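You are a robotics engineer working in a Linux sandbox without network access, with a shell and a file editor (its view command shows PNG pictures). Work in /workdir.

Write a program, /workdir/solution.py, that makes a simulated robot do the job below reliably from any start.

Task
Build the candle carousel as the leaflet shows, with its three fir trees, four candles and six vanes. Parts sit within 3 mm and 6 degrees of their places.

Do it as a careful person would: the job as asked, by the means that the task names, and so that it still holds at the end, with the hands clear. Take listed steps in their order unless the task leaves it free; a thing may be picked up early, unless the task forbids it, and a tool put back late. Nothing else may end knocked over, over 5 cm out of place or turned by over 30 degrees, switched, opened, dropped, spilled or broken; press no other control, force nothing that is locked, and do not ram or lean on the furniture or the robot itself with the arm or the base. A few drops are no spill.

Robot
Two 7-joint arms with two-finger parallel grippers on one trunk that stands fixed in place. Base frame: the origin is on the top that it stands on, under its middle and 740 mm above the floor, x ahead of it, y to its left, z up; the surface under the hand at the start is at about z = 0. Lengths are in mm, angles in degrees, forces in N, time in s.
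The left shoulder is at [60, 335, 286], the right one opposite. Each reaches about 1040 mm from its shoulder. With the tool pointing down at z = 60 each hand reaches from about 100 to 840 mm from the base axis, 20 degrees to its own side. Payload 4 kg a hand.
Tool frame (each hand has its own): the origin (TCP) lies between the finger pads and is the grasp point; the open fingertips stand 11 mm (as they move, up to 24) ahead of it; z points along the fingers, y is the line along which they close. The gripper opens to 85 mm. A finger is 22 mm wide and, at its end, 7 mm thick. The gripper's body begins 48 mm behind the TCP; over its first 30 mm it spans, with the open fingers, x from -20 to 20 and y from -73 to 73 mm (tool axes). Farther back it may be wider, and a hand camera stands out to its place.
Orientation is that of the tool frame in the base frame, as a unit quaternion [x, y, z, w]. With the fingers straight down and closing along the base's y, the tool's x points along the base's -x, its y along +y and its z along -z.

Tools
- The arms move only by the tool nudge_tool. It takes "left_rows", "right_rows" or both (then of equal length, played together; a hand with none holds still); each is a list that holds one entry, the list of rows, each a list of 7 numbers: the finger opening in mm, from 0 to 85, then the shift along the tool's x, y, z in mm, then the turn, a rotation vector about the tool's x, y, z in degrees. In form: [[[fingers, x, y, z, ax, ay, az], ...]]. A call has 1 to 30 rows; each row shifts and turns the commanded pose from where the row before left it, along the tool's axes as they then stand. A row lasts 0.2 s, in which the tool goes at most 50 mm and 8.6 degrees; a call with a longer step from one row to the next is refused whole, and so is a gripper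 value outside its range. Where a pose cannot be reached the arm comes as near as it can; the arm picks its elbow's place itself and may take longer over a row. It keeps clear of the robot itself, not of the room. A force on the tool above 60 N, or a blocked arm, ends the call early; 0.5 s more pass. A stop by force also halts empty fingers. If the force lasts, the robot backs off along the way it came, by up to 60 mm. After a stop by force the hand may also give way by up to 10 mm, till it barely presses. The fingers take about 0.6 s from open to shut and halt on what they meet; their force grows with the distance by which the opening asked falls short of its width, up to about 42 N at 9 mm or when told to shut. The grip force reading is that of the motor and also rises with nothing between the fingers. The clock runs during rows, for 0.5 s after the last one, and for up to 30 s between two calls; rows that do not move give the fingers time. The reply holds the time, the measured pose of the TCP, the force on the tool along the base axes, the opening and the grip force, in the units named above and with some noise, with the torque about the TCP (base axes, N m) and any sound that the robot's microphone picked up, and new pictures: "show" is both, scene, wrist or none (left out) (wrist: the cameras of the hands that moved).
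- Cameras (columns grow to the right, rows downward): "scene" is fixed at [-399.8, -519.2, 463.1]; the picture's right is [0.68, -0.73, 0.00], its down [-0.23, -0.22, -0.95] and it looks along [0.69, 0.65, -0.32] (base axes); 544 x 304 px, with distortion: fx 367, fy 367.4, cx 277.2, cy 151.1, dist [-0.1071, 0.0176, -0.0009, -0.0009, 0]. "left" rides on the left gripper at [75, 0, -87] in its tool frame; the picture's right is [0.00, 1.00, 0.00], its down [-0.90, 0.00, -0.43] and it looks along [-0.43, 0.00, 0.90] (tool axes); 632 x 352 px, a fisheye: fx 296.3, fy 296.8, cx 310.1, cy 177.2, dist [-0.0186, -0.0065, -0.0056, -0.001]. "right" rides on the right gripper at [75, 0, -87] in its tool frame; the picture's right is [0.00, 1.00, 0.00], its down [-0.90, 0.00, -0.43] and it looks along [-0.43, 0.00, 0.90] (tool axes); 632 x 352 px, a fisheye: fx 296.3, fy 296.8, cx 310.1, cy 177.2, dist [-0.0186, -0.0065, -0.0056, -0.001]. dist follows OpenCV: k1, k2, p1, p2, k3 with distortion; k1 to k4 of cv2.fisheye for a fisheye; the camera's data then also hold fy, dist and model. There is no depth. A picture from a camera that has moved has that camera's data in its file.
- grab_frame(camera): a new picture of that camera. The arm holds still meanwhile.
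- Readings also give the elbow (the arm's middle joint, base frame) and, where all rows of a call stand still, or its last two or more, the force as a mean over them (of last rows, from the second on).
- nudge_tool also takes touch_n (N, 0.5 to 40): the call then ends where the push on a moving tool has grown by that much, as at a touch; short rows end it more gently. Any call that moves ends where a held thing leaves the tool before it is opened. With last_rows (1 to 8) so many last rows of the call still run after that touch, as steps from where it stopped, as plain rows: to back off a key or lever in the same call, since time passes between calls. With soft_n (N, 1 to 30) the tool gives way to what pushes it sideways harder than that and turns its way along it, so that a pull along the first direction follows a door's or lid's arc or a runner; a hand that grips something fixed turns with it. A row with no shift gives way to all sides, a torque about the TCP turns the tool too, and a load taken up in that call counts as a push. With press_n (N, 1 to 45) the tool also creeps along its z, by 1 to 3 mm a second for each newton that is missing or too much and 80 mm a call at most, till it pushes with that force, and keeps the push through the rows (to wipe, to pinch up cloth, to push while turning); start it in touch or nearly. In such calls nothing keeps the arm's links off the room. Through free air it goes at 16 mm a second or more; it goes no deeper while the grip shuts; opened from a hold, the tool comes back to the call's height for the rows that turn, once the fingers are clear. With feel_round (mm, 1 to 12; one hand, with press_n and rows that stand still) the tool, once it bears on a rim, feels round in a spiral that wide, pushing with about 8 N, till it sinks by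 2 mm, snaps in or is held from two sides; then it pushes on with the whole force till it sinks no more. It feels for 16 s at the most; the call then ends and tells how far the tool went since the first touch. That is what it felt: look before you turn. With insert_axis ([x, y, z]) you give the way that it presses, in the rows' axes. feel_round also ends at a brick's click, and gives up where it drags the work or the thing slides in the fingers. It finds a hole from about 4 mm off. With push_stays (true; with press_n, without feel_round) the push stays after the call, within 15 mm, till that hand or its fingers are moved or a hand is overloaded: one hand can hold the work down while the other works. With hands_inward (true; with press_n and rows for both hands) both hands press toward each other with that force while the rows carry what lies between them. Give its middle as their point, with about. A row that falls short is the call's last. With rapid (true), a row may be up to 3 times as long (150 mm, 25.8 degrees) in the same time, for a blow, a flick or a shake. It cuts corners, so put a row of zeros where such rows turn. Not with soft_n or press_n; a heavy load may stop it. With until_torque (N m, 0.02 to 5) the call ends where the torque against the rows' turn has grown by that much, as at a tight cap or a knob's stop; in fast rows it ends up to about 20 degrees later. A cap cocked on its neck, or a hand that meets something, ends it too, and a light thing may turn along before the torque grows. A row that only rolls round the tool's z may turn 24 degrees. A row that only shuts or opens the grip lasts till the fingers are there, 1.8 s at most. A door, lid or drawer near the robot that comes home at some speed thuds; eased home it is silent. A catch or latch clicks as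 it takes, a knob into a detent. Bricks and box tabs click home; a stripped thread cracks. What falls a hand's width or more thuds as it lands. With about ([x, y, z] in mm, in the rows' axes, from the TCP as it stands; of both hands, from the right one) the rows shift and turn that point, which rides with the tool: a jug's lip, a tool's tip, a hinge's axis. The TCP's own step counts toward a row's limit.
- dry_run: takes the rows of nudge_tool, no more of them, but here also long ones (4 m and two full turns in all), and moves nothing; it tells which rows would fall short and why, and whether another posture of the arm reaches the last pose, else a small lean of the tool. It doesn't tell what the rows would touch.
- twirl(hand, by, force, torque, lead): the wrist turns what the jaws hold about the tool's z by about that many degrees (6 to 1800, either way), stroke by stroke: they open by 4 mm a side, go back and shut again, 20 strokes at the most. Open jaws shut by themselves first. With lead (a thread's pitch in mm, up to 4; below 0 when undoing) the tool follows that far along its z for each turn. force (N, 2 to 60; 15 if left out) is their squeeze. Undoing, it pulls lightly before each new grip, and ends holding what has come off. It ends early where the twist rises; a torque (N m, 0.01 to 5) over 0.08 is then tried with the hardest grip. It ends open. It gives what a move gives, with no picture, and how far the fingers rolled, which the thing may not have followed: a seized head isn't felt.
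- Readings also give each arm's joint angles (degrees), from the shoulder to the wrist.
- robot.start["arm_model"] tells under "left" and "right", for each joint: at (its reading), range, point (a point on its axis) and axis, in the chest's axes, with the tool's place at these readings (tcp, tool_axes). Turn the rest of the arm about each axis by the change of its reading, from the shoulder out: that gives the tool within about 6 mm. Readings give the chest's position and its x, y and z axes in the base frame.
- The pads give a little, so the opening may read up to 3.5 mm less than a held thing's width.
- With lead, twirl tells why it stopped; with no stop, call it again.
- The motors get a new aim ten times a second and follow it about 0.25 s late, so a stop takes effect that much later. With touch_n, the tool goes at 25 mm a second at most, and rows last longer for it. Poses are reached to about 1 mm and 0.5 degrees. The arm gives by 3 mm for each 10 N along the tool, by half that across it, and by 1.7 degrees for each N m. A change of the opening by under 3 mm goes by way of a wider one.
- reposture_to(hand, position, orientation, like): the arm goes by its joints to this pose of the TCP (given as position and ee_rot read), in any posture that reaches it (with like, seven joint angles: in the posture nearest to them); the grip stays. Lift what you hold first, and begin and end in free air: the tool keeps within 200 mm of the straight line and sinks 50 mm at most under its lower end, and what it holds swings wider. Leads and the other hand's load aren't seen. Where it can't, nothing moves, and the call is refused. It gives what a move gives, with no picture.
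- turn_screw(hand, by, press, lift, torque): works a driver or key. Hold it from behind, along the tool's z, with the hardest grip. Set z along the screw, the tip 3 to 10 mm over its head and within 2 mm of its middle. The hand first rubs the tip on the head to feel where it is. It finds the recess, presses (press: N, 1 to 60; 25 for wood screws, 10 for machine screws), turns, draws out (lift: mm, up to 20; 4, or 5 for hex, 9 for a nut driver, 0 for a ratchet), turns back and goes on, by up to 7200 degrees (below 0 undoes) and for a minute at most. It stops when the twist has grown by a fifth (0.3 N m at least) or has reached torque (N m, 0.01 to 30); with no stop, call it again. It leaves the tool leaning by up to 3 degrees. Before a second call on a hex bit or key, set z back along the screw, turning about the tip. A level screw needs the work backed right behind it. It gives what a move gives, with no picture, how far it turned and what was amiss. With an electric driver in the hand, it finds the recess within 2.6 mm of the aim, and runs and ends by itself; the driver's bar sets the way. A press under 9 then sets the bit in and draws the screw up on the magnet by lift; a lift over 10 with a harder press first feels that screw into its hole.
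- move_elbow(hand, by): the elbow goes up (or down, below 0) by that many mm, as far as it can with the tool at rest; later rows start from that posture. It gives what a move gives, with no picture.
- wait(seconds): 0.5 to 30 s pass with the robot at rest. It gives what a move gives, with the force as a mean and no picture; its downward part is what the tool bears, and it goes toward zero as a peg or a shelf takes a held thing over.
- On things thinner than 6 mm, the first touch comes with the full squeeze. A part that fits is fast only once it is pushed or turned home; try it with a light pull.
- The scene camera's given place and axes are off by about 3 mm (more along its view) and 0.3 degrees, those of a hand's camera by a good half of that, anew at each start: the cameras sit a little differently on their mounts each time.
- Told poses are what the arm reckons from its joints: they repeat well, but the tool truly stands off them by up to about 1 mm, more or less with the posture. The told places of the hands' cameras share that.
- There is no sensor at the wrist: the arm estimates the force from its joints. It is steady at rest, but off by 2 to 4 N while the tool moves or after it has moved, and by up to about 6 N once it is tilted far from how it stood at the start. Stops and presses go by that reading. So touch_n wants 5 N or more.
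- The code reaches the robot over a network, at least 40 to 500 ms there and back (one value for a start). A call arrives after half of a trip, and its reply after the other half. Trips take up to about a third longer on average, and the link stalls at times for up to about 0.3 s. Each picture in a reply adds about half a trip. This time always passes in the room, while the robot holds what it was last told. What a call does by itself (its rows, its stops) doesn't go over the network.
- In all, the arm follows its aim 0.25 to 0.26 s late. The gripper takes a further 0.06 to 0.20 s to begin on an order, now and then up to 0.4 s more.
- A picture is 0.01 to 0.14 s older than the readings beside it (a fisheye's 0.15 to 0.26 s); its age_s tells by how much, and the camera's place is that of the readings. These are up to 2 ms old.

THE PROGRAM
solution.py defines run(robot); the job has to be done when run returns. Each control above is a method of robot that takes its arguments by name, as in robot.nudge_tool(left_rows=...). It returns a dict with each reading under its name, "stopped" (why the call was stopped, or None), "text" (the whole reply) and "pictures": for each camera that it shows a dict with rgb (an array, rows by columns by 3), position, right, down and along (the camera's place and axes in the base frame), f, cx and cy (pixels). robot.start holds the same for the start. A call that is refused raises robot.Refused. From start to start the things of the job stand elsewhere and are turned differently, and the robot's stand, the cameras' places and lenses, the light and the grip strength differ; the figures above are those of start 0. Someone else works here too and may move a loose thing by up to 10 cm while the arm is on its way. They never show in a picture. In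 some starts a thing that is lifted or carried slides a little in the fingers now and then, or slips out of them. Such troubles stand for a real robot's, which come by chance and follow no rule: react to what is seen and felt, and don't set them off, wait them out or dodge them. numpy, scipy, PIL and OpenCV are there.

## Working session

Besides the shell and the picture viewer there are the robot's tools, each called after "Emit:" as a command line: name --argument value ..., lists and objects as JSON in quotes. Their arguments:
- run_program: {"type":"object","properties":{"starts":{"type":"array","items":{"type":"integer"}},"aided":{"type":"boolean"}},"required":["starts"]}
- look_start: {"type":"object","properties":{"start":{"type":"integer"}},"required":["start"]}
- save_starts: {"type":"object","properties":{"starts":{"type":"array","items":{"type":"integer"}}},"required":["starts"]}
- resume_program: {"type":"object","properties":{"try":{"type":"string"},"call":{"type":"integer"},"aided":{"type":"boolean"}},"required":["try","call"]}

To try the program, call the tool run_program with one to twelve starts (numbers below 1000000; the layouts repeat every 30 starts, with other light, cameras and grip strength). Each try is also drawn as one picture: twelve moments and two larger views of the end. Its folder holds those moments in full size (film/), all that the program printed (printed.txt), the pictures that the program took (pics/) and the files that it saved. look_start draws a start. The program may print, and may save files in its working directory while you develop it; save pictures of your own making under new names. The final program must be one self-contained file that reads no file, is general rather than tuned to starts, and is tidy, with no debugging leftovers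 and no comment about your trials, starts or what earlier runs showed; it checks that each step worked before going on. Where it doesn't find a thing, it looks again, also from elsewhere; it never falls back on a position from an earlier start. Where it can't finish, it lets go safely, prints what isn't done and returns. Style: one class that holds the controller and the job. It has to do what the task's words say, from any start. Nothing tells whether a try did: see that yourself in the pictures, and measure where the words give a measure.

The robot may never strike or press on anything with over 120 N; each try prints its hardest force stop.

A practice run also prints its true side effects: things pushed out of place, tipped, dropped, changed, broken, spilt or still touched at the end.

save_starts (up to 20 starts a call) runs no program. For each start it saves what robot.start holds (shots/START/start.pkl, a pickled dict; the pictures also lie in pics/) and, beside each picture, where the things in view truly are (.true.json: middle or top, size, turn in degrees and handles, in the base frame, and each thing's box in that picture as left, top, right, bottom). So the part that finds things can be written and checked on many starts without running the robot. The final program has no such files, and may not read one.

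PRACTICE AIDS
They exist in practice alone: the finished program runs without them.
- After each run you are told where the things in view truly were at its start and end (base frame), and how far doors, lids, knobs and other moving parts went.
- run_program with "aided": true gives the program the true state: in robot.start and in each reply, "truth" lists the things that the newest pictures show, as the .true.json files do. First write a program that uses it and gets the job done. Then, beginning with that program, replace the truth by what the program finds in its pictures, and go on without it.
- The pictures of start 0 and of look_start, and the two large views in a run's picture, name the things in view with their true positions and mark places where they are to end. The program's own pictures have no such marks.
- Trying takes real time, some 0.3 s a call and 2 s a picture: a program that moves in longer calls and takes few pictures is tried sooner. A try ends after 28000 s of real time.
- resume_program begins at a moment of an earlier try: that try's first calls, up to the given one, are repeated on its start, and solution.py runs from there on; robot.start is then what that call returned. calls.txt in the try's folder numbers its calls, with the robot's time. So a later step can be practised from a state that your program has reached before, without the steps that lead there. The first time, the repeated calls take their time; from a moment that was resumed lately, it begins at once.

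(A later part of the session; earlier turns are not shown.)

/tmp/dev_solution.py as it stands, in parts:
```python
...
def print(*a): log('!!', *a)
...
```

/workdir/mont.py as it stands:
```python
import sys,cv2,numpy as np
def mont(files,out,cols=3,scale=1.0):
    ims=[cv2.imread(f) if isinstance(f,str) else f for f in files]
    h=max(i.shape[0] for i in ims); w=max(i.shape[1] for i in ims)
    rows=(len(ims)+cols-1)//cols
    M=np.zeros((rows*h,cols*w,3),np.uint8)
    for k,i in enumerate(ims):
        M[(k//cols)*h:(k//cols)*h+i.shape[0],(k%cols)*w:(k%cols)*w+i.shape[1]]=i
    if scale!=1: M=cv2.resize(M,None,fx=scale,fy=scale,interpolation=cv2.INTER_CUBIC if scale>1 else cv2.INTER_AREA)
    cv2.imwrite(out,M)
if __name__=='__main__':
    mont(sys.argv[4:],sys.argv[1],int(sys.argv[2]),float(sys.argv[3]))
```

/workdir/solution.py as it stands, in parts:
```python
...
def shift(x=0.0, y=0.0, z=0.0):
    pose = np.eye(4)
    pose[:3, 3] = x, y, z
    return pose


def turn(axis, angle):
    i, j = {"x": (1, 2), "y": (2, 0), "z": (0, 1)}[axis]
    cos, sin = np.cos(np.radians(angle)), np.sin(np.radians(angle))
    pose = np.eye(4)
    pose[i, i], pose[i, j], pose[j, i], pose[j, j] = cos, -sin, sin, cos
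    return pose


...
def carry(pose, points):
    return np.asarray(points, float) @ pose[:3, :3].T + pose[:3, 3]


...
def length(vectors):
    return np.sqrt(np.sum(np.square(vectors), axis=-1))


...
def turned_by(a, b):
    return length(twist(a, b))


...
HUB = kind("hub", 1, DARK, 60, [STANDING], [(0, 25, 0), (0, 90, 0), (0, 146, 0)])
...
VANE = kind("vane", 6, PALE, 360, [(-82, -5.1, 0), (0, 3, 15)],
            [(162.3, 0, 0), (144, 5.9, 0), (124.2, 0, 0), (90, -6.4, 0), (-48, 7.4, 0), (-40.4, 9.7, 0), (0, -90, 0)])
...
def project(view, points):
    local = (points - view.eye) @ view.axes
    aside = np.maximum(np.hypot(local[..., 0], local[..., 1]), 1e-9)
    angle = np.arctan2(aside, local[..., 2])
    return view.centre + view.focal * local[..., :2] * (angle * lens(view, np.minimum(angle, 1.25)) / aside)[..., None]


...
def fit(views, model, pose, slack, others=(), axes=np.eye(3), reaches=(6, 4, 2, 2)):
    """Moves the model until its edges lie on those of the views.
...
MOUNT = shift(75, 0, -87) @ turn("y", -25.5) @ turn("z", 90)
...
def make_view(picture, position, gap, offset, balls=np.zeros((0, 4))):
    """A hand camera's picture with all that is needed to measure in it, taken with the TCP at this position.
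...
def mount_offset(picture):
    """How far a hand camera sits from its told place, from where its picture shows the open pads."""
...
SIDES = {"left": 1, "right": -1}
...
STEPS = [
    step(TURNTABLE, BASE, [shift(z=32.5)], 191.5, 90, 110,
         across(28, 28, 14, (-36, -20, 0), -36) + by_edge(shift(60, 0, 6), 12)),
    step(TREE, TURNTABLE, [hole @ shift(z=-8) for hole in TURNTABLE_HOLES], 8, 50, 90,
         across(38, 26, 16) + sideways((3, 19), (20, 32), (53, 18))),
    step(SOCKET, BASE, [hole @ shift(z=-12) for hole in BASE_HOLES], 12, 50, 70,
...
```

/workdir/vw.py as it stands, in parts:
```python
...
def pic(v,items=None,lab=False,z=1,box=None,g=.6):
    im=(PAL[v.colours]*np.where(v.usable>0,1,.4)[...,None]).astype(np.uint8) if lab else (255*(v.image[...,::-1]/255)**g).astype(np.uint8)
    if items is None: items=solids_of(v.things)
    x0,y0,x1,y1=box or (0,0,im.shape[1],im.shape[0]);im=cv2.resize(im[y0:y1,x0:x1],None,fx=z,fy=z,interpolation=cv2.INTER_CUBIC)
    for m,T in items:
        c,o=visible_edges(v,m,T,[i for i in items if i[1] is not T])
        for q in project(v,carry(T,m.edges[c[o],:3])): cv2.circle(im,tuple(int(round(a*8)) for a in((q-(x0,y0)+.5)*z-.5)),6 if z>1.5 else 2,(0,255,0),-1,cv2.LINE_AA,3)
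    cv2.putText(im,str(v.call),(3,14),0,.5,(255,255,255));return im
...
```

Emit:
run_program --starts '[6023,6031,6064,6096,6128,6161,6193,6225,6258,6292,6326,6358]'

```text
start 6023: the program ran to its end; ended at 1562 s after 714 calls; force stops 0; side effects: none; picture: runs/034_start6023/film.png
truly, at the start (base frame, mm): carousel base middle [402.0, 142.0, 112.0], turned -91.0 degrees; carousel turntable middle [301.0, -85.0, 17.0], turned -84.0 degrees; wooden fir tree middle [493.0, -293.0, 35.0], turned -175.0 degrees; wooden fir tree middle [690.0, -127.0, 35.0], turned 83.0 degrees; wooden fir tree middle [450.0, -157.0, 35.0], turned 166.0 degrees; brass candle socket middle [172.0, -244.0, 15.0], turned 92.0 degrees; small red candle middle [93.0, 65.0, 47.0], turned -56.0 degrees; brass candle socket middle [266.0, -265.0, 15.0], turned -60.0 degrees; small red candle middle [121.0, 24.0, 47.0], turned -56.0 degrees; brass candle socket middle [479.0, -228.0, 15.0], turned 174.0 degrees; small red candle middle [149.0, -18.0, 47.0], turned -56.0 degrees; brass candle socket middle [505.0, -67.0, 15.0], turned -88.0 degrees; small red candle middle [177.0, -59.0, 47.0], turned -56.0 degrees; turned column middle [657.0, 450.0, 55.0], turned 65.0 degrees; fan hub middle [485.0, 369.0, 21.0], turned -85.0 degrees; fan vane middle [214.0, 558.0, 11.0], turned -173.0 degrees
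truly, at the end (base frame, mm): carousel base middle [402.0, 142.0, 112.0], turned -91.0 degrees; carousel turntable middle [402.0, 143.0, 49.0], turned -30.0 degrees; wooden fir tree middle [439.0, 121.0, 71.0], turned 34.0 degrees; wooden fir tree middle [401.0, 186.0, 71.0], turned -37.0 degrees; wooden fir tree middle [364.0, 121.0, 71.0], turned -103.0 degrees; brass candle socket middle [466.0, 76.0, 31.0], turned 5.0 degrees; small red candle middle [336.0, 79.0, 63.0], turned 3.0 degrees; brass candle socket middle [336.0, 79.0, 31.0], turned -120.0 degrees; brass candle socket middle [337.0, 209.0, 31.0], turned -36.0 degrees; small red candle middle [467.0, 76.0, 63.0], turned -57.0 degrees; brass candle socket middle [468.0, 207.0, 31.0], turned -39.0 degrees; small red candle middle [337.0, 209.0, 63.0], turned 34.0 degrees; turned column middle [402.0, 143.0, 121.0], turned 54.0 degrees; fan hub middle [402.0, 143.0, 197.0], turned -89.0 degrees; fan vane middle [401.0, 220.0, 198.0], turned 91.0 degrees; fan vane middle [403.0, 65.0, 198.0], turned -89.0 degrees
The carousel is built.

start 6031: the program ran to its end; ended at 1616 s after 698 calls; force stops 0; side effects: none; picture: runs/034_start6031/film.png
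truly, at the start (base frame, mm): carousel base middle [379.0, 22.0, 112.0], turned -93.0 degrees; carousel turntable middle [439.0, -194.0, 17.0], turned -97.0 degrees; wooden fir tree middle [409.0, -330.0, 35.0], turned 135.0 degrees; wooden fir tree middle [488.0, -320.0, 35.0], turned -69.0 degrees; wooden fir tree middle [430.0, -414.0, 35.0], turned 109.0 degrees; brass candle socket middle [222.0, -387.0, 15.0], turned 166.0 degrees; small red candle middle [275.0, -166.0, 47.0], turned -86.0 degrees; brass candle socket middle [620.0, -201.0, 15.0], turned -57.0 degrees; small red candle middle [278.0, -216.0, 47.0], turned -86.0 degrees; brass candle socket middle [218.0, -12.0, 15.0], turned 1.0 degrees; small red candle middle [281.0, -266.0, 47.0], turned -86.0 degrees; brass candle socket middle [635.0, -300.0, 15.0], turned -172.0 degrees; small red candle middle [284.0, -316.0, 47.0], turned -86.0 degrees; turned column middle [465.0, 353.0, 55.0], turned 78.0 degrees; fan hub middle [472.0, 224.0, 21.0], turned 83.0 degrees; fan vane middle [181.0, 393.0, 11.0], turned 78.0 degrees
truly, at the end (base frame, mm): carousel base middle [379.0, 22.0, 112.0], turned -93.0 degrees; carousel turntable middle [379.0, 22.0, 49.0], turned -3.0 degrees; wooden fir tree middle [423.0, 20.0, 71.0], turned 100.0 degrees; wooden fir tree middle [360.0, 61.0, 71.0], turned 48.0 degrees; wooden fir tree middle [356.0, -14.0, 71.0], turned -133.0 degrees; brass candle socket middle [442.0, -46.0, 31.0], turned 123.0 degrees; small red candle middle [442.0, -46.0, 63.0], turned -118.0 degrees; brass candle socket middle [447.0, 84.0, 31.0], turned 30.0 degrees; small red candle middle [311.0, -40.0, 63.0], turned 1.0 degrees; brass candle socket middle [311.0, -40.0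, 31.0], turned 29.0 degrees; small red candle middle [317.0, 90.0, 63.0], turned -59.0 degrees; brass candle socket middle [317.0, 90.0, 31.0], turned 36.0 degrees; small red candle middle [447.0, 85.0, 63.0], turned 0.0 degrees; turned column middle [379.0, 22.0, 121.0], turned -24.0 degrees; fan hub middle [379.0, 22.0, 197.0], turned 86.0 degrees; fan vane middle [373.0, -55.0, 198.0], turned -94.0 degrees
The carousel is built.

start 6064: the program ran to its end; ended at 1225 s after 663 calls; force stops 0; side effects: none; picture: runs/034_start6064/film.png
truly, at the start (base frame, mm): carousel base middle [379.0, 45.0, 112.0], turned -90.0 degrees; carousel turntable middle [404.0, -207.0, 17.0], turned 8.0 degrees; wooden fir tree middle [593.0, -201.0, 35.0], turned 123.0 degrees; wooden fir tree middle [546.0, -303.0, 35.0], turned -91.0 degrees; wooden fir tree middle [446.0, -399.0, 35.0], turned -128.0 degrees; brass candle socket middle [201.0, 55.0, 15.0], turned 166.0 degrees; small red candle middle [250.0, -120.0, 47.0], turned -91.0 degrees; brass candle socket middle [137.0, -42.0, 15.0], turned 17.0 degrees; small red candle middle [249.0, -170.0, 47.0], turned -91.0 degrees; brass candle socket middle [236.0, -344.0, 15.0], turned -93.0 degrees; small red candle middle [249.0, -220.0, 47.0], turned -91.0 degrees; brass candle socket middle [414.0, -319.0, 15.0], turned -140.0 degrees; small red candle middle [248.0, -270.0, 47.0], turned -91.0 degrees; turned column middle [506.0, 493.0, 55.0], turned 62.0 degrees; fan hub middle [587.0, 381.0, 21.0], turned -91.0 degrees; fan vane middle [347.0, 430.0, 29.0], turned 79.0 degrees
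truly, at the end (base frame, mm): carousel base middle [379.0, 45.0, 112.0], turned -90.0 degrees; carousel turntable middle [380.0, 45.0, 49.0], turned 89.0 degrees; wooden fir tree middle [380.0, 89.0, 71.0], turned 59.0 degrees; wooden fir tree middle [342.0, 25.0, 71.0], turned 21.0 degrees; brass candle socket middle [314.0, -19.0, 31.0], turned 168.0 degrees; small red candle middle [314.0, -19.0, 63.0], turned -91.0 degrees; brass candle socket middle [314.0, 111.0, 31.0], turned -43.0 degrees; small red candle middle [444.0, -19.0, 63.0], turned -91.0 degrees; brass candle socket middle [444.0, -19.0, 31.0], turned -128.0 degrees; small red candle middle [445.0, 111.0, 63.0], turned -1.0 degrees; brass candle socket middle [445.0, 110.0, 31.0], turned -46.0 degrees; small red candle middle [313.0, 111.0, 63.0], turned -1.0 degrees; fan hub middle [379.0, 45.0, 197.0], turned 180.0 degrees; fan vane middle [457.0, 45.0, 198.0], turned 0.0 degrees; fan vane middle [340.0, -21.0, 198.0], turned -120.0 degrees; fan vane middle [419.0, 112.0, 198.0], turned 60.0 degrees
The carousel is built.

start 6096: the program ran to its end; ended at 1386 s after 714 calls; force stops 0; side effects: none; picture: runs/034_start6096/film.png
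truly, at the start (base frame, mm): carousel base middle [384.0, 243.0, 112.0], turned -86.0 degrees; carousel turntable middle [455.0, 27.0, 17.0], turned -87.0 degrees; wooden fir tree middle [194.0, -85.0, 35.0], turned -66.0 degrees; wooden fir tree middle [569.0, -30.0, 35.0], turned -154.0 degrees; wooden fir tree middle [459.0, -202.0, 35.0], turned 71.0 degrees; brass candle socket middle [151.0, 65.0, 15.0], turned 134.0 degrees; small red candle middle [283.0, 55.0, 47.0], turned -94.0 degrees; brass candle socket middle [516.0, -111.0, 15.0], turned 136.0 degrees; small red candle middle [279.0, 5.0, 47.0], turned -94.0 degrees; brass candle socket middle [387.0, -80.0, 15.0], turned -153.0 degrees; small red candle middle [275.0, -45.0, 47.0], turned -94.0 degrees; brass candle socket middle [91.0, -2.0, 15.0], turned 6.0 degrees; small red candle middle [271.0, -95.0, 47.0], turned -94.0 degrees; turned column middle [345.0, 641.0, 55.0], turned -12.0 degrees; fan hub middle [500.0, 571.0, 21.0], turned 72.0 degrees; fan vane middle [185.0, 700.0, 11.0], turned 56.0 degrees
truly, at the end (base frame, mm): carousel base middle [384.0, 243.0, 112.0], turned -86.0 degrees; carousel turntable middle [384.0, 243.0, 49.0], turned -62.0 degrees; wooden fir tree middle [407.0, 280.0, 71.0], turned -8.0 degrees; wooden fir tree middle [404.0, 205.0, 71.0], turned 54.0 degrees; wooden fir tree middle [341.0, 244.0, 71.0], turned 161.0 degrees; brass candle socket middle [453.0, 182.0, 31.0], turned 130.0 degrees; small red candle middle [323.0, 175.0, 63.0], turned -91.0 degrees; brass candle socket middle [315.0, 304.0, 31.0], turned -101.0 degrees; small red candle middle [446.0, 312.0, 63.0], turned -91.0 degrees; brass candle socket middle [445.0, 312.0, 31.0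], turned -81.0 degrees; small red candle middle [453.0, 183.0, 63.0], turned -61.0 degrees; brass candle socket middle [323.0, 174.0, 31.0], turned 42.0 degrees; small red candle middle [314.0, 304.0, 63.0], turned -1.0 degrees; turned column middle [384.0, 242.0, 121.0], turned -81.0 degrees; fan hub middle [384.0, 242.0, 197.0], turned 35.0 degrees; fan vane middle [454.0, 209.0, 198.0], turned -26.0 degrees
The carousel is built.

start 6128: the program ran to its end; ended at 1693 s after 785 calls; force stops 0; side effects: none; picture: runs/034_start6128/film.png
truly, at the start (base frame, mm): carousel base middle [376.0, -47.0, 112.0], turned -97.0 degrees; carousel turntable middle [427.0, -307.0, 17.0], turned 86.0 degrees; wooden fir tree middle [362.0, -488.0, 35.0], turned 41.0 degrees; wooden fir tree middle [617.0, -385.0, 35.0], turned 49.0 degrees; wooden fir tree middle [629.0, -452.0, 35.0], turned -171.0 degrees; brass candle socket middle [178.0, -175.0, 15.0], turned -73.0 degrees; small red candle middle [267.0, -270.0, 47.0], turned -85.0 degrees; brass candle socket middle [584.0, -323.0, 15.0], turned 126.0 degrees; small red candle middle [271.0, -320.0, 47.0], turned -85.0 degrees; brass candle socket middle [223.0, -487.0, 15.0], turned 118.0 degrees; small red candle middle [275.0, -370.0, 47.0], turned -85.0 degrees; brass candle socket middle [445.0, -424.0, 15.0], turned 72.0 degrees; small red candle middle [279.0, -419.0, 47.0], turned -85.0 degrees; turned column middle [659.0, 280.0, 55.0], turned 47.0 degrees; fan hub middle [494.0, 190.0, 21.0], turned -97.0 degrees; fan vane middle [172.0, 280.0, 11.0], turned -135.0 degrees
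truly, at the end (base frame, mm): carousel base middle [376.0, -47.0, 112.0], turned -97.0 degrees; carousel turntable middle [376.0, -46.0, 49.0], turned 143.0 degrees; wooden fir tree middle [416.0, -29.0, 71.0], turned 34.0 degrees; wooden fir tree middle [371.0, -89.0, 71.0], turned 42.0 degrees; wooden fir tree middle [341.0, -20.0, 71.0], turned 122.0 degrees; brass candle socket middle [449.0, 10.0, 31.0], turned 10.0 degrees; small red candle middle [303.0, -103.0, 63.0], turned -33.0 degrees; brass candle socket middle [303.0, -103.0, 31.0], turned 120.0 degrees; small red candle middle [320.0, 27.0, 63.0], turned -33.0 degrees; small red candle middle [450.0, 10.0, 63.0], turned -33.0 degrees; brass candle socket middle [320.0, 27.0, 31.0], turned -144.0 degrees; small red candle middle [433.0, -120.0, 63.0], turned -3.0 degrees; turned column middle [376.0, -47.0, 121.0], turned 42.0 degrees; fan hub middle [376.0, -47.0, 197.0], turned -166.0 degrees; fan vane middle [452.0, -28.0, 198.0], turned 14.0 degrees; fan vane middle [398.0, 28.0, 198.0], turned 74.0 degrees
Setback: the right hand did not get hold of the socket
The carousel is built.

start 6161: the program ran to its end; ended at 1449 s after 702 calls; force stops 0; side effects: none; picture: runs/034_start6161/film.png
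truly, at the start (base frame, mm): carousel base middle [394.0, 83.0, 112.0], turned -85.0 degrees; carousel turntable middle [445.0, -154.0, 17.0], turned -99.0 degrees; wooden fir tree middle [603.0, -162.0, 35.0], turned 82.0 degrees; wooden fir tree middle [532.0, -309.0, 35.0], turned 101.0 degrees; wooden fir tree middle [475.0, -318.0, 35.0], turned 24.0 degrees; brass candle socket middle [237.0, -148.0, 15.0], turned -97.0 degrees; small red candle middle [311.0, -91.0, 47.0], turned -86.0 degrees; brass candle socket middle [398.0, -330.0, 15.0], turned -107.0 degrees; small red candle middle [314.0, -141.0, 47.0], turned -86.0 degrees; brass candle socket middle [675.0, -171.0, 15.0], turned 178.0 degrees; small red candle middle [318.0, -191.0, 47.0], turned -86.0 degrees; brass candle socket middle [165.0, -218.0, 15.0], turned 7.0 degrees; small red candle middle [321.0, -241.0, 47.0], turned -86.0 degrees; turned column middle [304.0, 518.0, 55.0], turned -30.0 degrees; fan hub middle [486.0, 304.0, 21.0], turned -96.0 degrees; fan vane middle [520.0, 431.0, 11.0], turned 2.0 degrees
truly, at the end (base frame, mm): carousel base middle [394.0, 83.0, 112.0], turned -85.0 degrees; carousel turntable middle [395.0, 83.0, 49.0], turned -19.0 degrees; wooden fir tree middle [362.0, 55.0, 71.0], turned -158.0 degrees; wooden fir tree middle [386.0, 125.0, 71.0], turned 126.0 degrees; brass candle socket middle [454.0, 154.0, 31.0], turned -61.0 degrees; small red candle middle [335.0, 12.0, 63.0], turned -81.0 degrees; brass candle socket middle [324.0, 143.0, 31.0], turned 60.0 degrees; small red candle middle [466.0, 23.0, 63.0], turned -51.0 degrees; brass candle socket middle [335.0, 12.0, 31.0], turned 176.0 degrees; small red candle middle [325.0, 143.0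, 63.0], turned 9.0 degrees; brass candle socket middle [465.0, 24.0, 31.0], turned -51.0 degrees; small red candle middle [454.0, 154.0, 63.0], turned -21.0 degrees; turned column middle [394.0, 84.0, 121.0], turned -62.0 degrees; fan hub middle [395.0, 83.0, 197.0], turned -176.0 degrees; fan vane middle [429.0, 153.0, 198.0], turned 64.0 degrees; fan vane middle [317.0, 78.0, 198.0], turned -176.0 degrees
The carousel is built.

start 6193: the program ran to its end; ended at 1602 s after 803 calls; force stops 0; side effects: none; picture: runs/034_start6193/film.png
truly, at the start (base frame, mm): carousel base middle [363.0, 44.0, 112.0], turned -87.0 degrees; carousel turntable middle [464.0, -162.0, 17.0], turned -92.0 degrees; wooden fir tree middle [354.0, -243.0, 35.0], turned 164.0 degrees; wooden fir tree middle [409.0, -324.0, 35.0], turned -124.0 degrees; wooden fir tree middle [605.0, -227.0, 35.0], turned -113.0 degrees; brass candle socket middle [277.0, -405.0, 15.0], turned 140.0 degrees; small red candle middle [286.0, -119.0, 47.0], turned -88.0 degrees; brass candle socket middle [485.0, -374.0, 15.0], turned -95.0 degrees; small red candle middle [288.0, -169.0, 47.0], turned -88.0 degrees; brass candle socket middle [364.0, -159.0, 15.0], turned 178.0 degrees; small red candle middle [290.0, -219.0, 47.0], turned -88.0 degrees; brass candle socket middle [208.0, -100.0, 15.0], turned 158.0 degrees; small red candle middle [292.0, -269.0, 47.0], turned -88.0 degrees; turned column middle [472.0, 391.0, 55.0], turned 81.0 degrees; fan hub middle [498.0, 289.0, 21.0], turned -88.0 degrees; fan vane middle [184.0, 71.0, 11.0], turned -90.0 degrees
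truly, at the end (base frame, mm): carousel base middle [363.0, 44.0, 112.0], turned -87.0 degrees; carousel turntable middle [363.0, 44.0, 49.0], turned 4.0 degrees; wooden fir tree middle [339.0, 79.0, 71.0], turned 7.0 degrees; wooden fir tree middle [344.0, 5.0, 71.0], turned -139.0 degrees; brass candle socket middle [294.0, 105.0, 31.0], turned -7.0 degrees; brass candle socket middle [425.0, 112.0, 31.0], turned -121.0 degrees; brass candle socket middle [301.0, -24.0, 31.0], turned -124.0 degrees; small red candle middle [294.0, 106.0, 63.0], turned -25.0 degrees; brass candle socket middle [432.0, -18.0, 31.0], turned 130.0 degrees; small red candle middle [425.0, 113.0, 63.0], turned -55.0 degrees; turned column middle [363.0, 44.0, 121.0], turned -7.0 degrees; fan hub middle [363.0, 44.0, 197.0], turned -88.0 degrees; fan vane middle [366.0, -34.0, 198.0], turned -88.0 degrees; fan vane middle [295.0, 80.0, 198.0], turned 152.0 degrees; fan vane middle [360.0, 121.0, 198.0], turned 92.0 degrees; fan vane middle [432.0, 8.0, 198.0], turned -28.0 degrees
Setback: the right hand did not get hold of the socket
Setback: the socket is not where it should be
Setback: the vane left the right hand
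The carousel is built.

start 6225: the program ran to its end; ended at 1198 s after 629 calls; force stops 0; side effects: none; picture: runs/034_start6225/film.png
truly, at the start (base frame, mm): carousel base middle [373.0, 46.0, 112.0], turned -96.0 degrees; carousel turntable middle [444.0, -188.0, 17.0], turned -92.0 degrees; wooden fir tree middle [494.0, -402.0, 35.0], turned -91.0 degrees; wooden fir tree middle [325.0, -274.0, 35.0], turned -41.0 degrees; wooden fir tree middle [317.0, -375.0, 35.0], turned 175.0 degrees; brass candle socket middle [408.0, -309.0, 15.0], turned 41.0 degrees; small red candle middle [259.0, -126.0, 47.0], turned -90.0 degrees; brass candle socket middle [329.0, -149.0, 15.0], turned 141.0 degrees; small red candle middle [258.0, -176.0, 47.0], turned -90.0 degrees; brass candle socket middle [425.0, -394.0, 15.0], turned 160.0 degrees; small red candle middle [258.0, -226.0, 47.0], turned -90.0 degrees; brass candle socket middle [142.0, -15.0, 15.0], turned -66.0 degrees; small red candle middle [257.0, -276.0, 47.0], turned -90.0 degrees; turned column middle [314.0, 234.0, 55.0], turned 148.0 degrees; fan hub middle [544.0, 331.0, 21.0], turned 173.0 degrees; fan vane middle [167.0, 479.0, 11.0], turned 161.0 degrees
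truly, at the end (base frame, mm): carousel base middle [373.0, 46.0, 112.0], turned -96.0 degrees; carousel turntable middle [373.0, 46.0, 49.0], turned -31.0 degrees; wooden fir tree middle [374.0, 89.0, 71.0], turned -122.0 degrees; wooden fir tree middle [410.0, 24.0, 71.0], turned -102.0 degrees; wooden fir tree middle [335.0, 25.0, 71.0], turned 24.0 degrees; brass candle socket middle [315.0, 117.0, 31.0], turned -146.0 degrees; small red candle middle [301.0, -13.0, 63.0], turned -66.0 degrees; small red candle middle [430.0, -26.0, 63.0], turned -96.0 degrees; brass candle socket middle [301.0, -13.0, 31.0], turned -57.0 degrees; brass candle socket middle [430.0, -26.0, 31.0], turned -162.0 degrees; small red candle middle [314.0, 118.0, 63.0], turned 24.0 degrees; turned column middle [373.0, 46.0, 121.0], turned 142.0 degrees; fan hub middle [373.0, 46.0, 197.0], turned 114.0 degrees; fan vane middle [328.0, -17.0, 198.0], turned -126.0 degrees; fan vane middle [296.0, 54.0, 198.0], turned 174.0 degrees; fan vane middle [450.0, 38.0, 198.0], turned -6.0 degrees
The carousel is built.

start 6258: the program ran to its end; ended at 1300 s after 666 calls; force stops 0; side effects: none; picture: runs/034_start6258/film.png
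truly, at the start (base frame, mm): carousel base middle [386.0, 436.0, 112.0], turned -88.0 degrees; carousel turntable middle [465.0, 130.0, 17.0], turned 2.0 degrees; wooden fir tree middle [140.0, 49.0, 35.0], turned 163.0 degrees; wooden fir tree middle [578.0, 127.0, 35.0], turned 63.0 degrees; wooden fir tree middle [81.0, 192.0, 35.0], turned 120.0 degrees; brass candle socket middle [292.0, 47.0, 15.0], turned -23.0 degrees; small red candle middle [251.0, 266.0, 47.0], turned -91.0 degrees; brass candle socket middle [477.0, 241.0, 15.0], turned 83.0 degrees; small red candle middle [249.0, 216.0, 47.0], turned -91.0 degrees; brass candle socket middle [124.0, 266.0, 15.0], turned 180.0 degrees; small red candle middle [248.0, 166.0, 47.0], turned -91.0 degrees; brass candle socket middle [534.0, 5.0, 15.0], turned -162.0 degrees; small red candle middle [247.0, 116.0, 47.0], turned -91.0 degrees; turned column middle [495.0, 816.0, 55.0], turned 158.0 degrees; fan hub middle [495.0, 656.0, 21.0], turned -91.0 degrees; fan vane middle [82.0, 623.0, 11.0], turned -124.0 degrees
truly, at the end (base frame, mm): carousel base middle [386.0, 436.0, 112.0], turned -88.0 degrees; carousel turntable middle [386.0, 436.0, 49.0], turned 31.0 degrees; wooden fir tree middle [424.0, 459.0, 71.0], turned -136.0 degrees; wooden fir tree middle [349.0, 458.0, 71.0], turned -85.0 degrees; wooden fir tree middle [387.0, 393.0, 71.0], turned 91.0 degrees; brass candle socket middle [449.0, 504.0, 31.0], turned 98.0 degrees; small red candle middle [450.0, 504.0, 63.0], turned -30.0 degrees; brass candle socket middle [318.0, 499.0, 31.0], turned 176.0 degrees; small red candle middle [453.0, 373.0, 63.0], turned -60.0 degrees; brass candle socket middle [453.0, 373.0, 31.0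], turned -177.0 degrees; small red candle middle [323.0, 368.0, 63.0], turned -89.0 degrees; brass candle socket middle [323.0, 368.0, 31.0], turned 21.0 degrees; small red candle middle [318.0, 499.0, 63.0], turned -59.0 degrees; turned column middle [386.0, 436.0, 121.0], turned 96.0 degrees; fan hub middle [386.0, 436.0, 197.0], turned -88.0 degrees; fan vane middle [318.0, 473.0, 198.0], turned 152.0 degrees
Setback: the hub left the left hand
Setback: the left hand did not get to its goal: stopped (left hand): the held thing left the tool; the commanded pose is now the measured one
The carousel is built.

start 6292: the program ran to its end; ended at 1931 s after 895 calls; force stops 0; side effects: none; picture: runs/034_start6292/film.png
truly, at the start (base frame, mm): carousel base middle [323.0, 176.0, 112.0], turned -5.0 degrees; carousel turntable middle [400.0, -33.0, 17.0], turned -96.0 degrees; wooden fir tree middle [65.0, -159.0, 35.0], turned -69.0 degrees; wooden fir tree middle [283.0, -237.0, 35.0], turned 53.0 degrees; wooden fir tree middle [540.0, -171.0, 35.0], turned 69.0 degrees; brass candle socket middle [145.0, 194.0, 15.0], turned 167.0 degrees; small red candle middle [232.0, 9.0, 47.0], turned -91.0 degrees; brass candle socket middle [412.0, -201.0, 15.0], turned -20.0 degrees; small red candle middle [231.0, -41.0, 47.0], turned -91.0 degrees; brass candle socket middle [492.0, -263.0, 15.0], turned 141.0 degrees; small red candle middle [230.0, -91.0, 47.0], turned -91.0 degrees; brass candle socket middle [149.0, 267.0, 15.0], turned 26.0 degrees; small red candle middle [229.0, -141.0, 47.0], turned -91.0 degrees; turned column middle [480.0, 478.0, 55.0], turned -13.0 degrees; fan hub middle [344.0, 620.0, 21.0], turned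 -142.0 degrees; fan vane middle [215.0, 581.0, 29.0], turned 92.0 degrees
truly, at the end (base frame, mm): carousel base middle [323.0, 177.0, 112.0], turned -5.0 degrees; carousel turntable middle [323.0, 177.0, 49.0], turned -97.0 degrees; wooden fir tree middle [362.0, 194.0, 71.0], turned -76.0 degrees; wooden fir tree middle [318.0, 134.0, 71.0], turned -105.0 degrees; wooden fir tree middle [288.0, 203.0, 71.0], turned -56.0 degrees; brass candle socket middle [382.0, 105.0, 31.0], turned -168.0 degrees; small red candle middle [381.0, 105.0, 63.0], turned -66.0 degrees; brass candle socket middle [252.0, 118.0, 31.0], turned 125.0 degrees; small red candle middle [251.0, 118.0, 63.0], turned -96.0 degrees; brass candle socket middle [265.0, 248.0, 31.0], turned 168.0 degrees; small red candle middle [394.0, 236.0, 63.0], turned 24.0 degrees; brass candle socket middle [395.0, 236.0, 31.0], turned 141.0 degrees; small red candle middle [265.0, 248.0, 63.0], turned -36.0 degrees; turned column middle [323.0, 177.0, 121.0], turned -19.0 degrees; fan hub middle [323.0, 177.0, 197.0], turned 85.0 degrees; fan vane middle [316.0, 100.0, 198.0], turned -95.0 degrees
Setback: the vane left the right hand
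Setback: the vane left the right hand
Setback: the vane left the left hand
Setback: the left hand did not get to its goal: stopped (left hand): the held thing left the tool; the commanded pose is now the measured one
Setback: the vane left the left hand
Setback: the right hand did not get to its goal: stopped (left hand): the held thing left the tool; the commanded pose is now the measured one
The carousel is built.

start 6326: the program ran to its end; ended at 1420 s after 717 calls; force stops 0; side effects: none; picture: runs/034_start6326/film.png
truly, at the start (base frame, mm): carousel base middle [361.0, 546.0, 112.0], turned -88.0 degrees; carousel turntable middle [448.0, 339.0, 17.0], turned 100.0 degrees; wooden fir tree middle [190.0, 288.0, 35.0], turned -10.0 degrees; wooden fir tree middle [492.0, 208.0, 35.0], turned 97.0 degrees; wooden fir tree middle [499.0, 115.0, 35.0], turned 25.0 degrees; brass candle socket middle [144.0, 478.0, 15.0], turned 3.0 degrees; small red candle middle [311.0, 378.0, 47.0], turned -84.0 degrees; brass candle socket middle [174.0, 412.0, 15.0], turned -60.0 degrees; small red candle middle [316.0, 329.0, 47.0], turned -84.0 degrees; brass candle socket middle [584.0, 239.0, 15.0], turned -107.0 degrees; small red candle middle [321.0, 279.0, 47.0], turned -84.0 degrees; brass candle socket middle [394.0, 146.0, 15.0], turned -51.0 degrees; small red candle middle [327.0, 229.0, 47.0], turned -84.0 degrees; turned column middle [500.0, 857.0, 55.0], turned 133.0 degrees; fan hub middle [634.0, 869.0, 21.0], turned 44.0 degrees; fan vane middle [146.0, 979.0, 11.0], turned 170.0 degrees
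truly, at the end (base frame, mm): carousel base middle [359.0, 547.0, 112.0], turned -88.0 degrees; carousel turntable middle [359.0, 548.0, 49.0], turned 150.0 degrees; wooden fir tree middle [397.0, 570.0, 71.0], turned 50.0 degrees; wooden fir tree middle [322.0, 570.0, 71.0], turned -144.0 degrees; wooden fir tree middle [360.0, 505.0, 71.0], turned -119.0 degrees; brass candle socket middle [422.0, 616.0, 31.0], turned -1.0 degrees; small red candle middle [291.0, 611.0, 63.0], turned 12.0 degrees; brass candle socket middle [427.0, 484.0, 31.0], turned -118.0 degrees; small red candle middle [428.0, 484.0, 63.0], turned -51.0 degrees; brass candle socket middle [296.0, 480.0, 31.0], turned 106.0 degrees; small red candle middle [422.0, 616.0, 63.0], turned 39.0 degrees; brass candle socket middle [291.0, 610.0, 31.0], turned 100.0 degrees; small red candle middle [296.0, 480.0, 63.0], turned 8.0 degrees; turned column middle [359.0, 547.0, 121.0], turned 174.0 degrees; fan hub middle [359.0, 548.0, 197.0], turned 4.0 degrees; fan vane middle [436.0, 552.0, 198.0], turned 4.0 degrees
Setback: the hub left the left hand
Setback: the right hand did not get to its goal: stopped (left hand): the held thing left the tool; the commanded pose is now the measured one
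Setback: the vane left the left hand
Setback: the left hand did not get to its goal: stopped (left hand): the held thing left the tool; the commanded pose is now the measured one
The carousel is built.

start 6358: the program ran to its end; ended at 1495 s after 764 calls; force stops 0; side effects: none; picture: runs/034_start6358/film.png
truly, at the start (base frame, mm): carousel base middle [357.0, -14.0, 112.0], turned -90.0 degrees; carousel turntable middle [412.0, -245.0, 17.0], turned -89.0 degrees; wooden fir tree middle [558.0, -254.0, 35.0], turned 61.0 degrees; wooden fir tree middle [591.0, -431.0, 35.0], turned -131.0 degrees; wooden fir tree middle [81.0, -220.0, 35.0], turned -142.0 degrees; brass candle socket middle [159.0, -41.0, 15.0], turned 138.0 degrees; small red candle middle [219.0, -237.0, 47.0], turned -67.0 degrees; brass candle socket middle [405.0, -436.0, 15.0], turned -8.0 degrees; small red candle middle [239.0, -283.0, 47.0], turned -67.0 degrees; brass candle socket middle [503.0, -344.0, 15.0], turned -86.0 degrees; small red candle middle [259.0, -329.0, 47.0], turned -67.0 degrees; brass candle socket middle [211.0, -167.0, 15.0], turned 92.0 degrees; small red candle middle [278.0, -375.0, 47.0], turned -67.0 degrees; turned column middle [380.0, 379.0, 55.0], turned -174.0 degrees; fan hub middle [601.0, 278.0, 21.0], turned 175.0 degrees; fan vane middle [266.0, 399.0, 11.0], turned 164.0 degrees
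truly, at the end (base frame, mm): carousel base middle [357.0, -14.0, 112.0], turned -90.0 degrees; carousel turntable middle [357.0, -14.0, 49.0], turned -6.0 degrees; wooden fir tree middle [340.0, 25.0, 71.0], turned 73.0 degrees; wooden fir tree middle [400.0, -19.0, 71.0], turned 122.0 degrees; brass candle socket middle [422.0, -80.0, 31.0], turned 40.0 degrees; small red candle middle [423.0, 50.0, 63.0], turned -7.0 degrees; brass candle socket middle [291.0, -79.0, 31.0], turned 83.0 degrees; small red candle middle [423.0, -80.0, 63.0], turned -127.0 degrees; brass candle socket middle [292.0, 51.0, 31.0], turned 83.0 degrees; small red candle middle [291.0, 51.0, 63.0], turned 50.0 degrees; brass candle socket middle [423.0, 50.0, 31.0], turned -172.0 degrees; small red candle middle [291.0, -80.0, 63.0], turned 95.0 degrees; fan hub middle [357.0, -15.0, 197.0], turned 89.0 degrees; fan vane middle [359.0, 63.0, 198.0], turned 89.0 degrees; fan vane middle [289.0, -52.0, 198.0], turned -151.0 degrees; fan vane middle [291.0, 25.0, 198.0], turned 149.0 degrees
The carousel is built.
```

```bash
cd /workdir && cat > t86.py <<'E'
from vw import *
import json
B={6023:(402,143,-89),6031:(379,22,86),6064:(379,45,180),6096:(384,242,35),6128:(376,-47,-166),6161:(395,83,-176),6193:(363,44,-88),6225:(373,46,114),6258:(386,436,-88),6292:(323,177,85),6326:(359,548,4),6358:(357,-15,89)}
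ims=[]
for s,(x,y,a) in B.items():
    D='runs/034_start%d/pics/'%s
    def load(f):
        p=json.load(open(f[:-3]+'json'));p['rgb']=cv2.imread(f)[...,::-1];p['hand']=f.split('_')[-1][:-4];return p
    OFF={h:mount_offset(load(D+'000_%s.png'%h)) for h in SIDES};V=[]
    for f in sorted(glob.glob(D+'*.png'),key=lambda f:int(f.split('/')[-1].split('_')[0]))[-4:]:
        p=load(f);R=np.array([p['right'],p['down'],p['along']]).T@MOUNT[:3,:3].T
        v=make_view(p,np.array(p['position'])-R@MOUNT[:3,3],85,OFF[p['hand']]);v.call=s;V.append(v)
    hub=shift(x,y,176)@turn('z',a);hub,_=fit(V,HUB.model,hub,(2,2,2,0,0,0));out=[]
    for seat in STEPS[-1].seats:
        q,sup=fit(V,VANE.model,hub@seat,(2,2,2,3,3,3),[(HUB.model,hub)])
        out.append('%.1fmm/%.1fdeg(%.2f)'%(length(carry(q,VANE.model.middle)-carry(hub@seat,VANE.model.middle)),turned_by(q,hub@seat),sup))
    print(s,*out)
    v=min(V,key=lambda v:length(project(v,np.array([[x,y,190.]]))[0]-(310,130)))
    ims.append(pic(v,[],box=(80,0,550,352)))
mont(ims,'v/a.png',4)
E
python3 t86.py; cmp solution.py runs/034_start6023/solution.py && echo same; grep -n -i -E "#.*(start [0-9]|trial|earlier run|debug|TODO)" solution.py; grep -n "print(" solution.py
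```

```text
6023 1.0mm/4.0deg(0.89) 1.9mm/2.4deg(0.62) 1.3mm/2.4deg(0.90) 0.5mm/2.1deg(0.88) 0.3mm/2.7deg(0.81) 1.4mm/2.1deg(0.87)
6031 0.3mm/2.2deg(0.93) 0.5mm/2.7deg(0.94) 0.2mm/2.7deg(0.86) 0.4mm/2.1deg(0.91) 0.8mm/2.1deg(0.90) 0.6mm/2.2deg(0.84)
6064 1.8mm/3.4deg(0.77) 1.9mm/2.2deg(0.64) 0.8mm/1.8deg(0.82) 2.1mm/3.1deg(0.68) 1.0mm/2.2deg(0.84) 0.9mm/2.8deg(0.88)
6096 1.1mm/2.3deg(0.89) 0.7mm/2.4deg(0.88) 1.1mm/2.4deg(0.86) 1.2mm/2.3deg(0.88) 1.0mm/2.4deg(0.90) 1.1mm/2.4deg(0.84)
6128 0.3mm/2.1deg(0.77) 1.6mm/2.0deg(0.79) 1.6mm/1.9deg(0.82) 0.3mm/1.6deg(0.75) 1.5mm/2.2deg(0.68) 1.0mm/2.6deg(0.79)
6161 0.7mm/1.9deg(0.86) 0.7mm/2.3deg(0.81) 1.3mm/1.9deg(0.87) 1.0mm/2.2deg(0.83) 0.9mm/2.1deg(0.87) 0.6mm/2.4deg(0.91)
6193 0.5mm/2.7deg(0.91) 0.3mm/2.1deg(0.82) 0.8mm/1.7deg(0.88) 0.9mm/2.0deg(0.91) 0.6mm/2.7deg(0.90) 0.6mm/2.2deg(0.93)
6225 0.3mm/2.0deg(0.92) 0.2mm/2.5deg(0.90) 0.2mm/2.5deg(0.90) 0.4mm/1.8deg(0.91) 0.7mm/1.9deg(0.86) 0.6mm/2.3deg(0.88)
6258 0.7mm/2.4deg(0.89) 0.7mm/2.2deg(0.85) 0.4mm/2.2deg(0.90) 0.4mm/2.1deg(0.93) 0.7mm/2.4deg(0.94) 0.4mm/2.3deg(0.89)
6292 0.8mm/2.3deg(0.88) 0.5mm/2.8deg(0.92) 0.7mm/2.2deg(0.87) 0.3mm/2.9deg(0.89) 0.8mm/2.0deg(0.87) 0.9mm/1.6deg(0.93)
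6326 0.6mm/1.9deg(0.88) 0.7mm/2.1deg(0.93) 0.7mm/2.3deg(0.93) 0.6mm/2.5deg(0.85) 0.7mm/2.1deg(0.89) 0.5mm/2.5deg(0.84)
6358 0.6mm/2.0deg(0.92) 0.3mm/2.5deg(0.95) 0.4mm/2.6deg(0.92) 0.9mm/1.8deg(0.91) 1.0mm/1.6deg(0.85) 0.8mm/2.0deg(0.90)
same
1849:            print(f"Setback: {setback}")
1868:        print("Not done: " + ", ".join(left_out) + " not in place." if left_out else "The carousel is built.")
```

View /workdir/v/a.png

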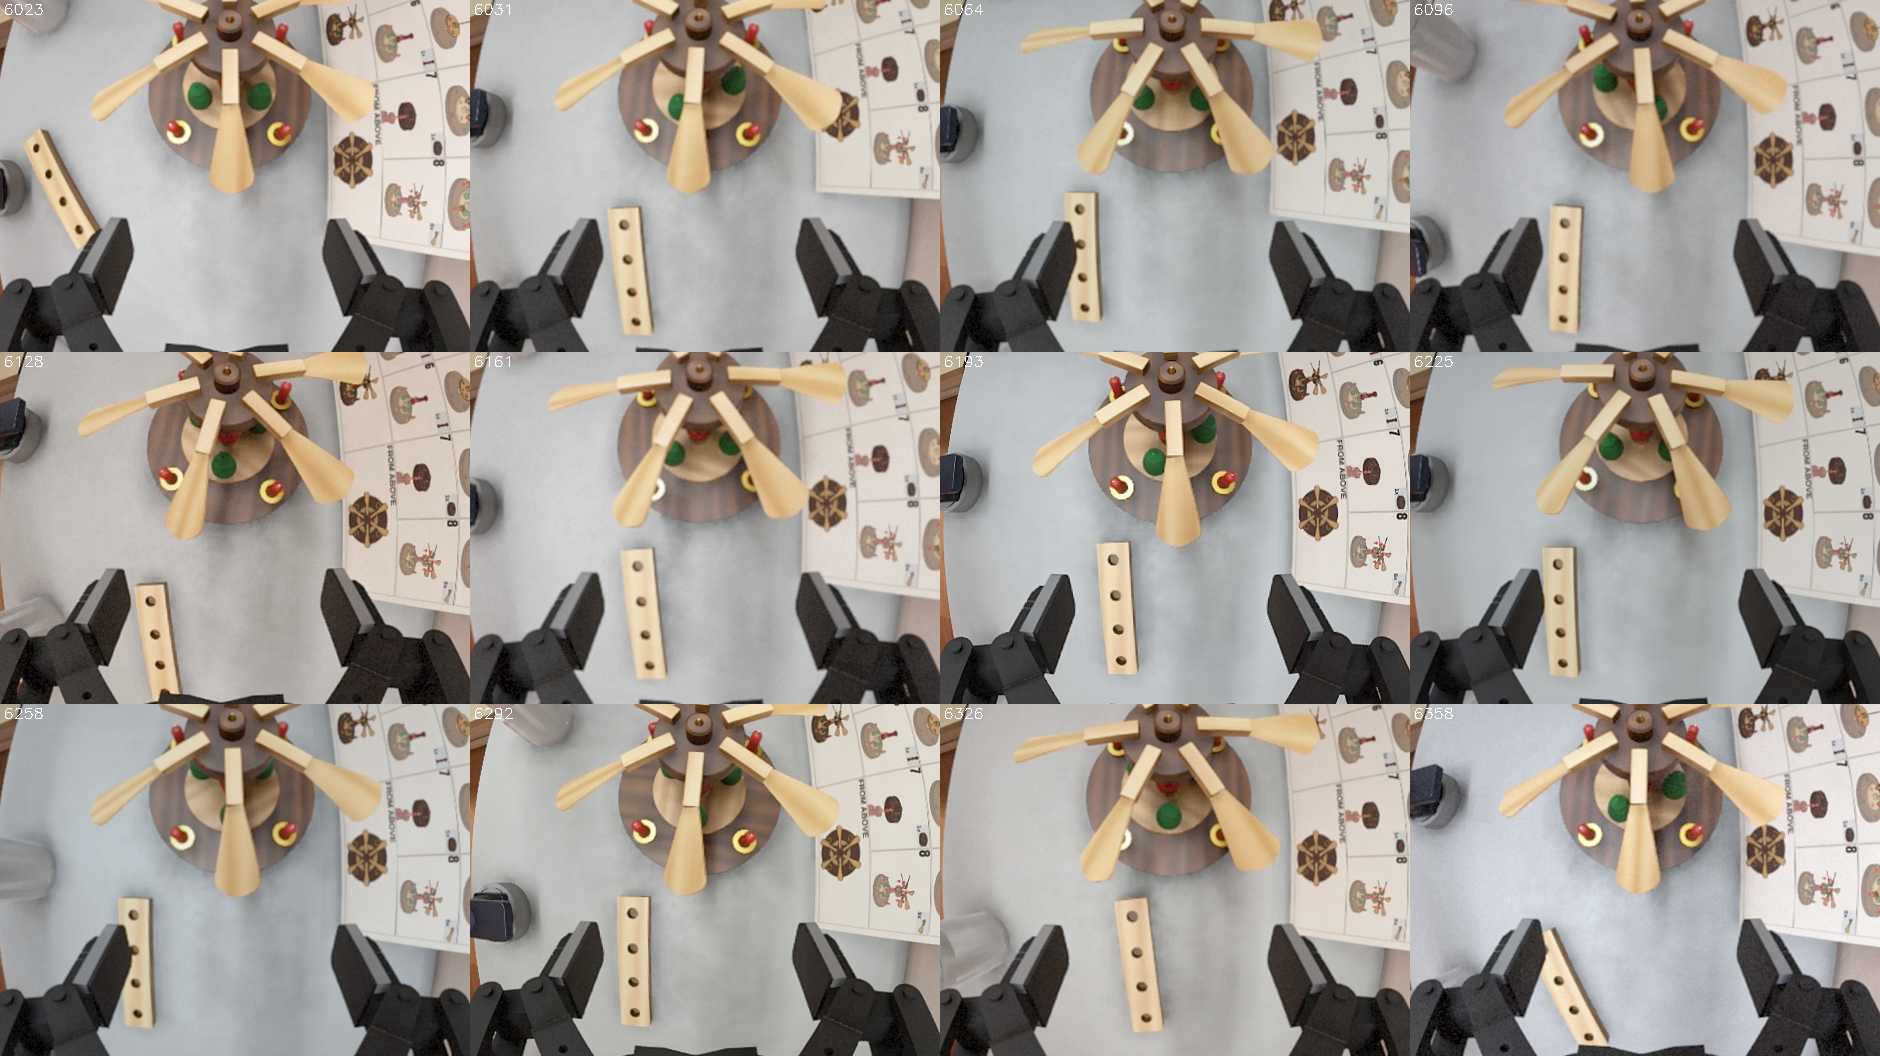

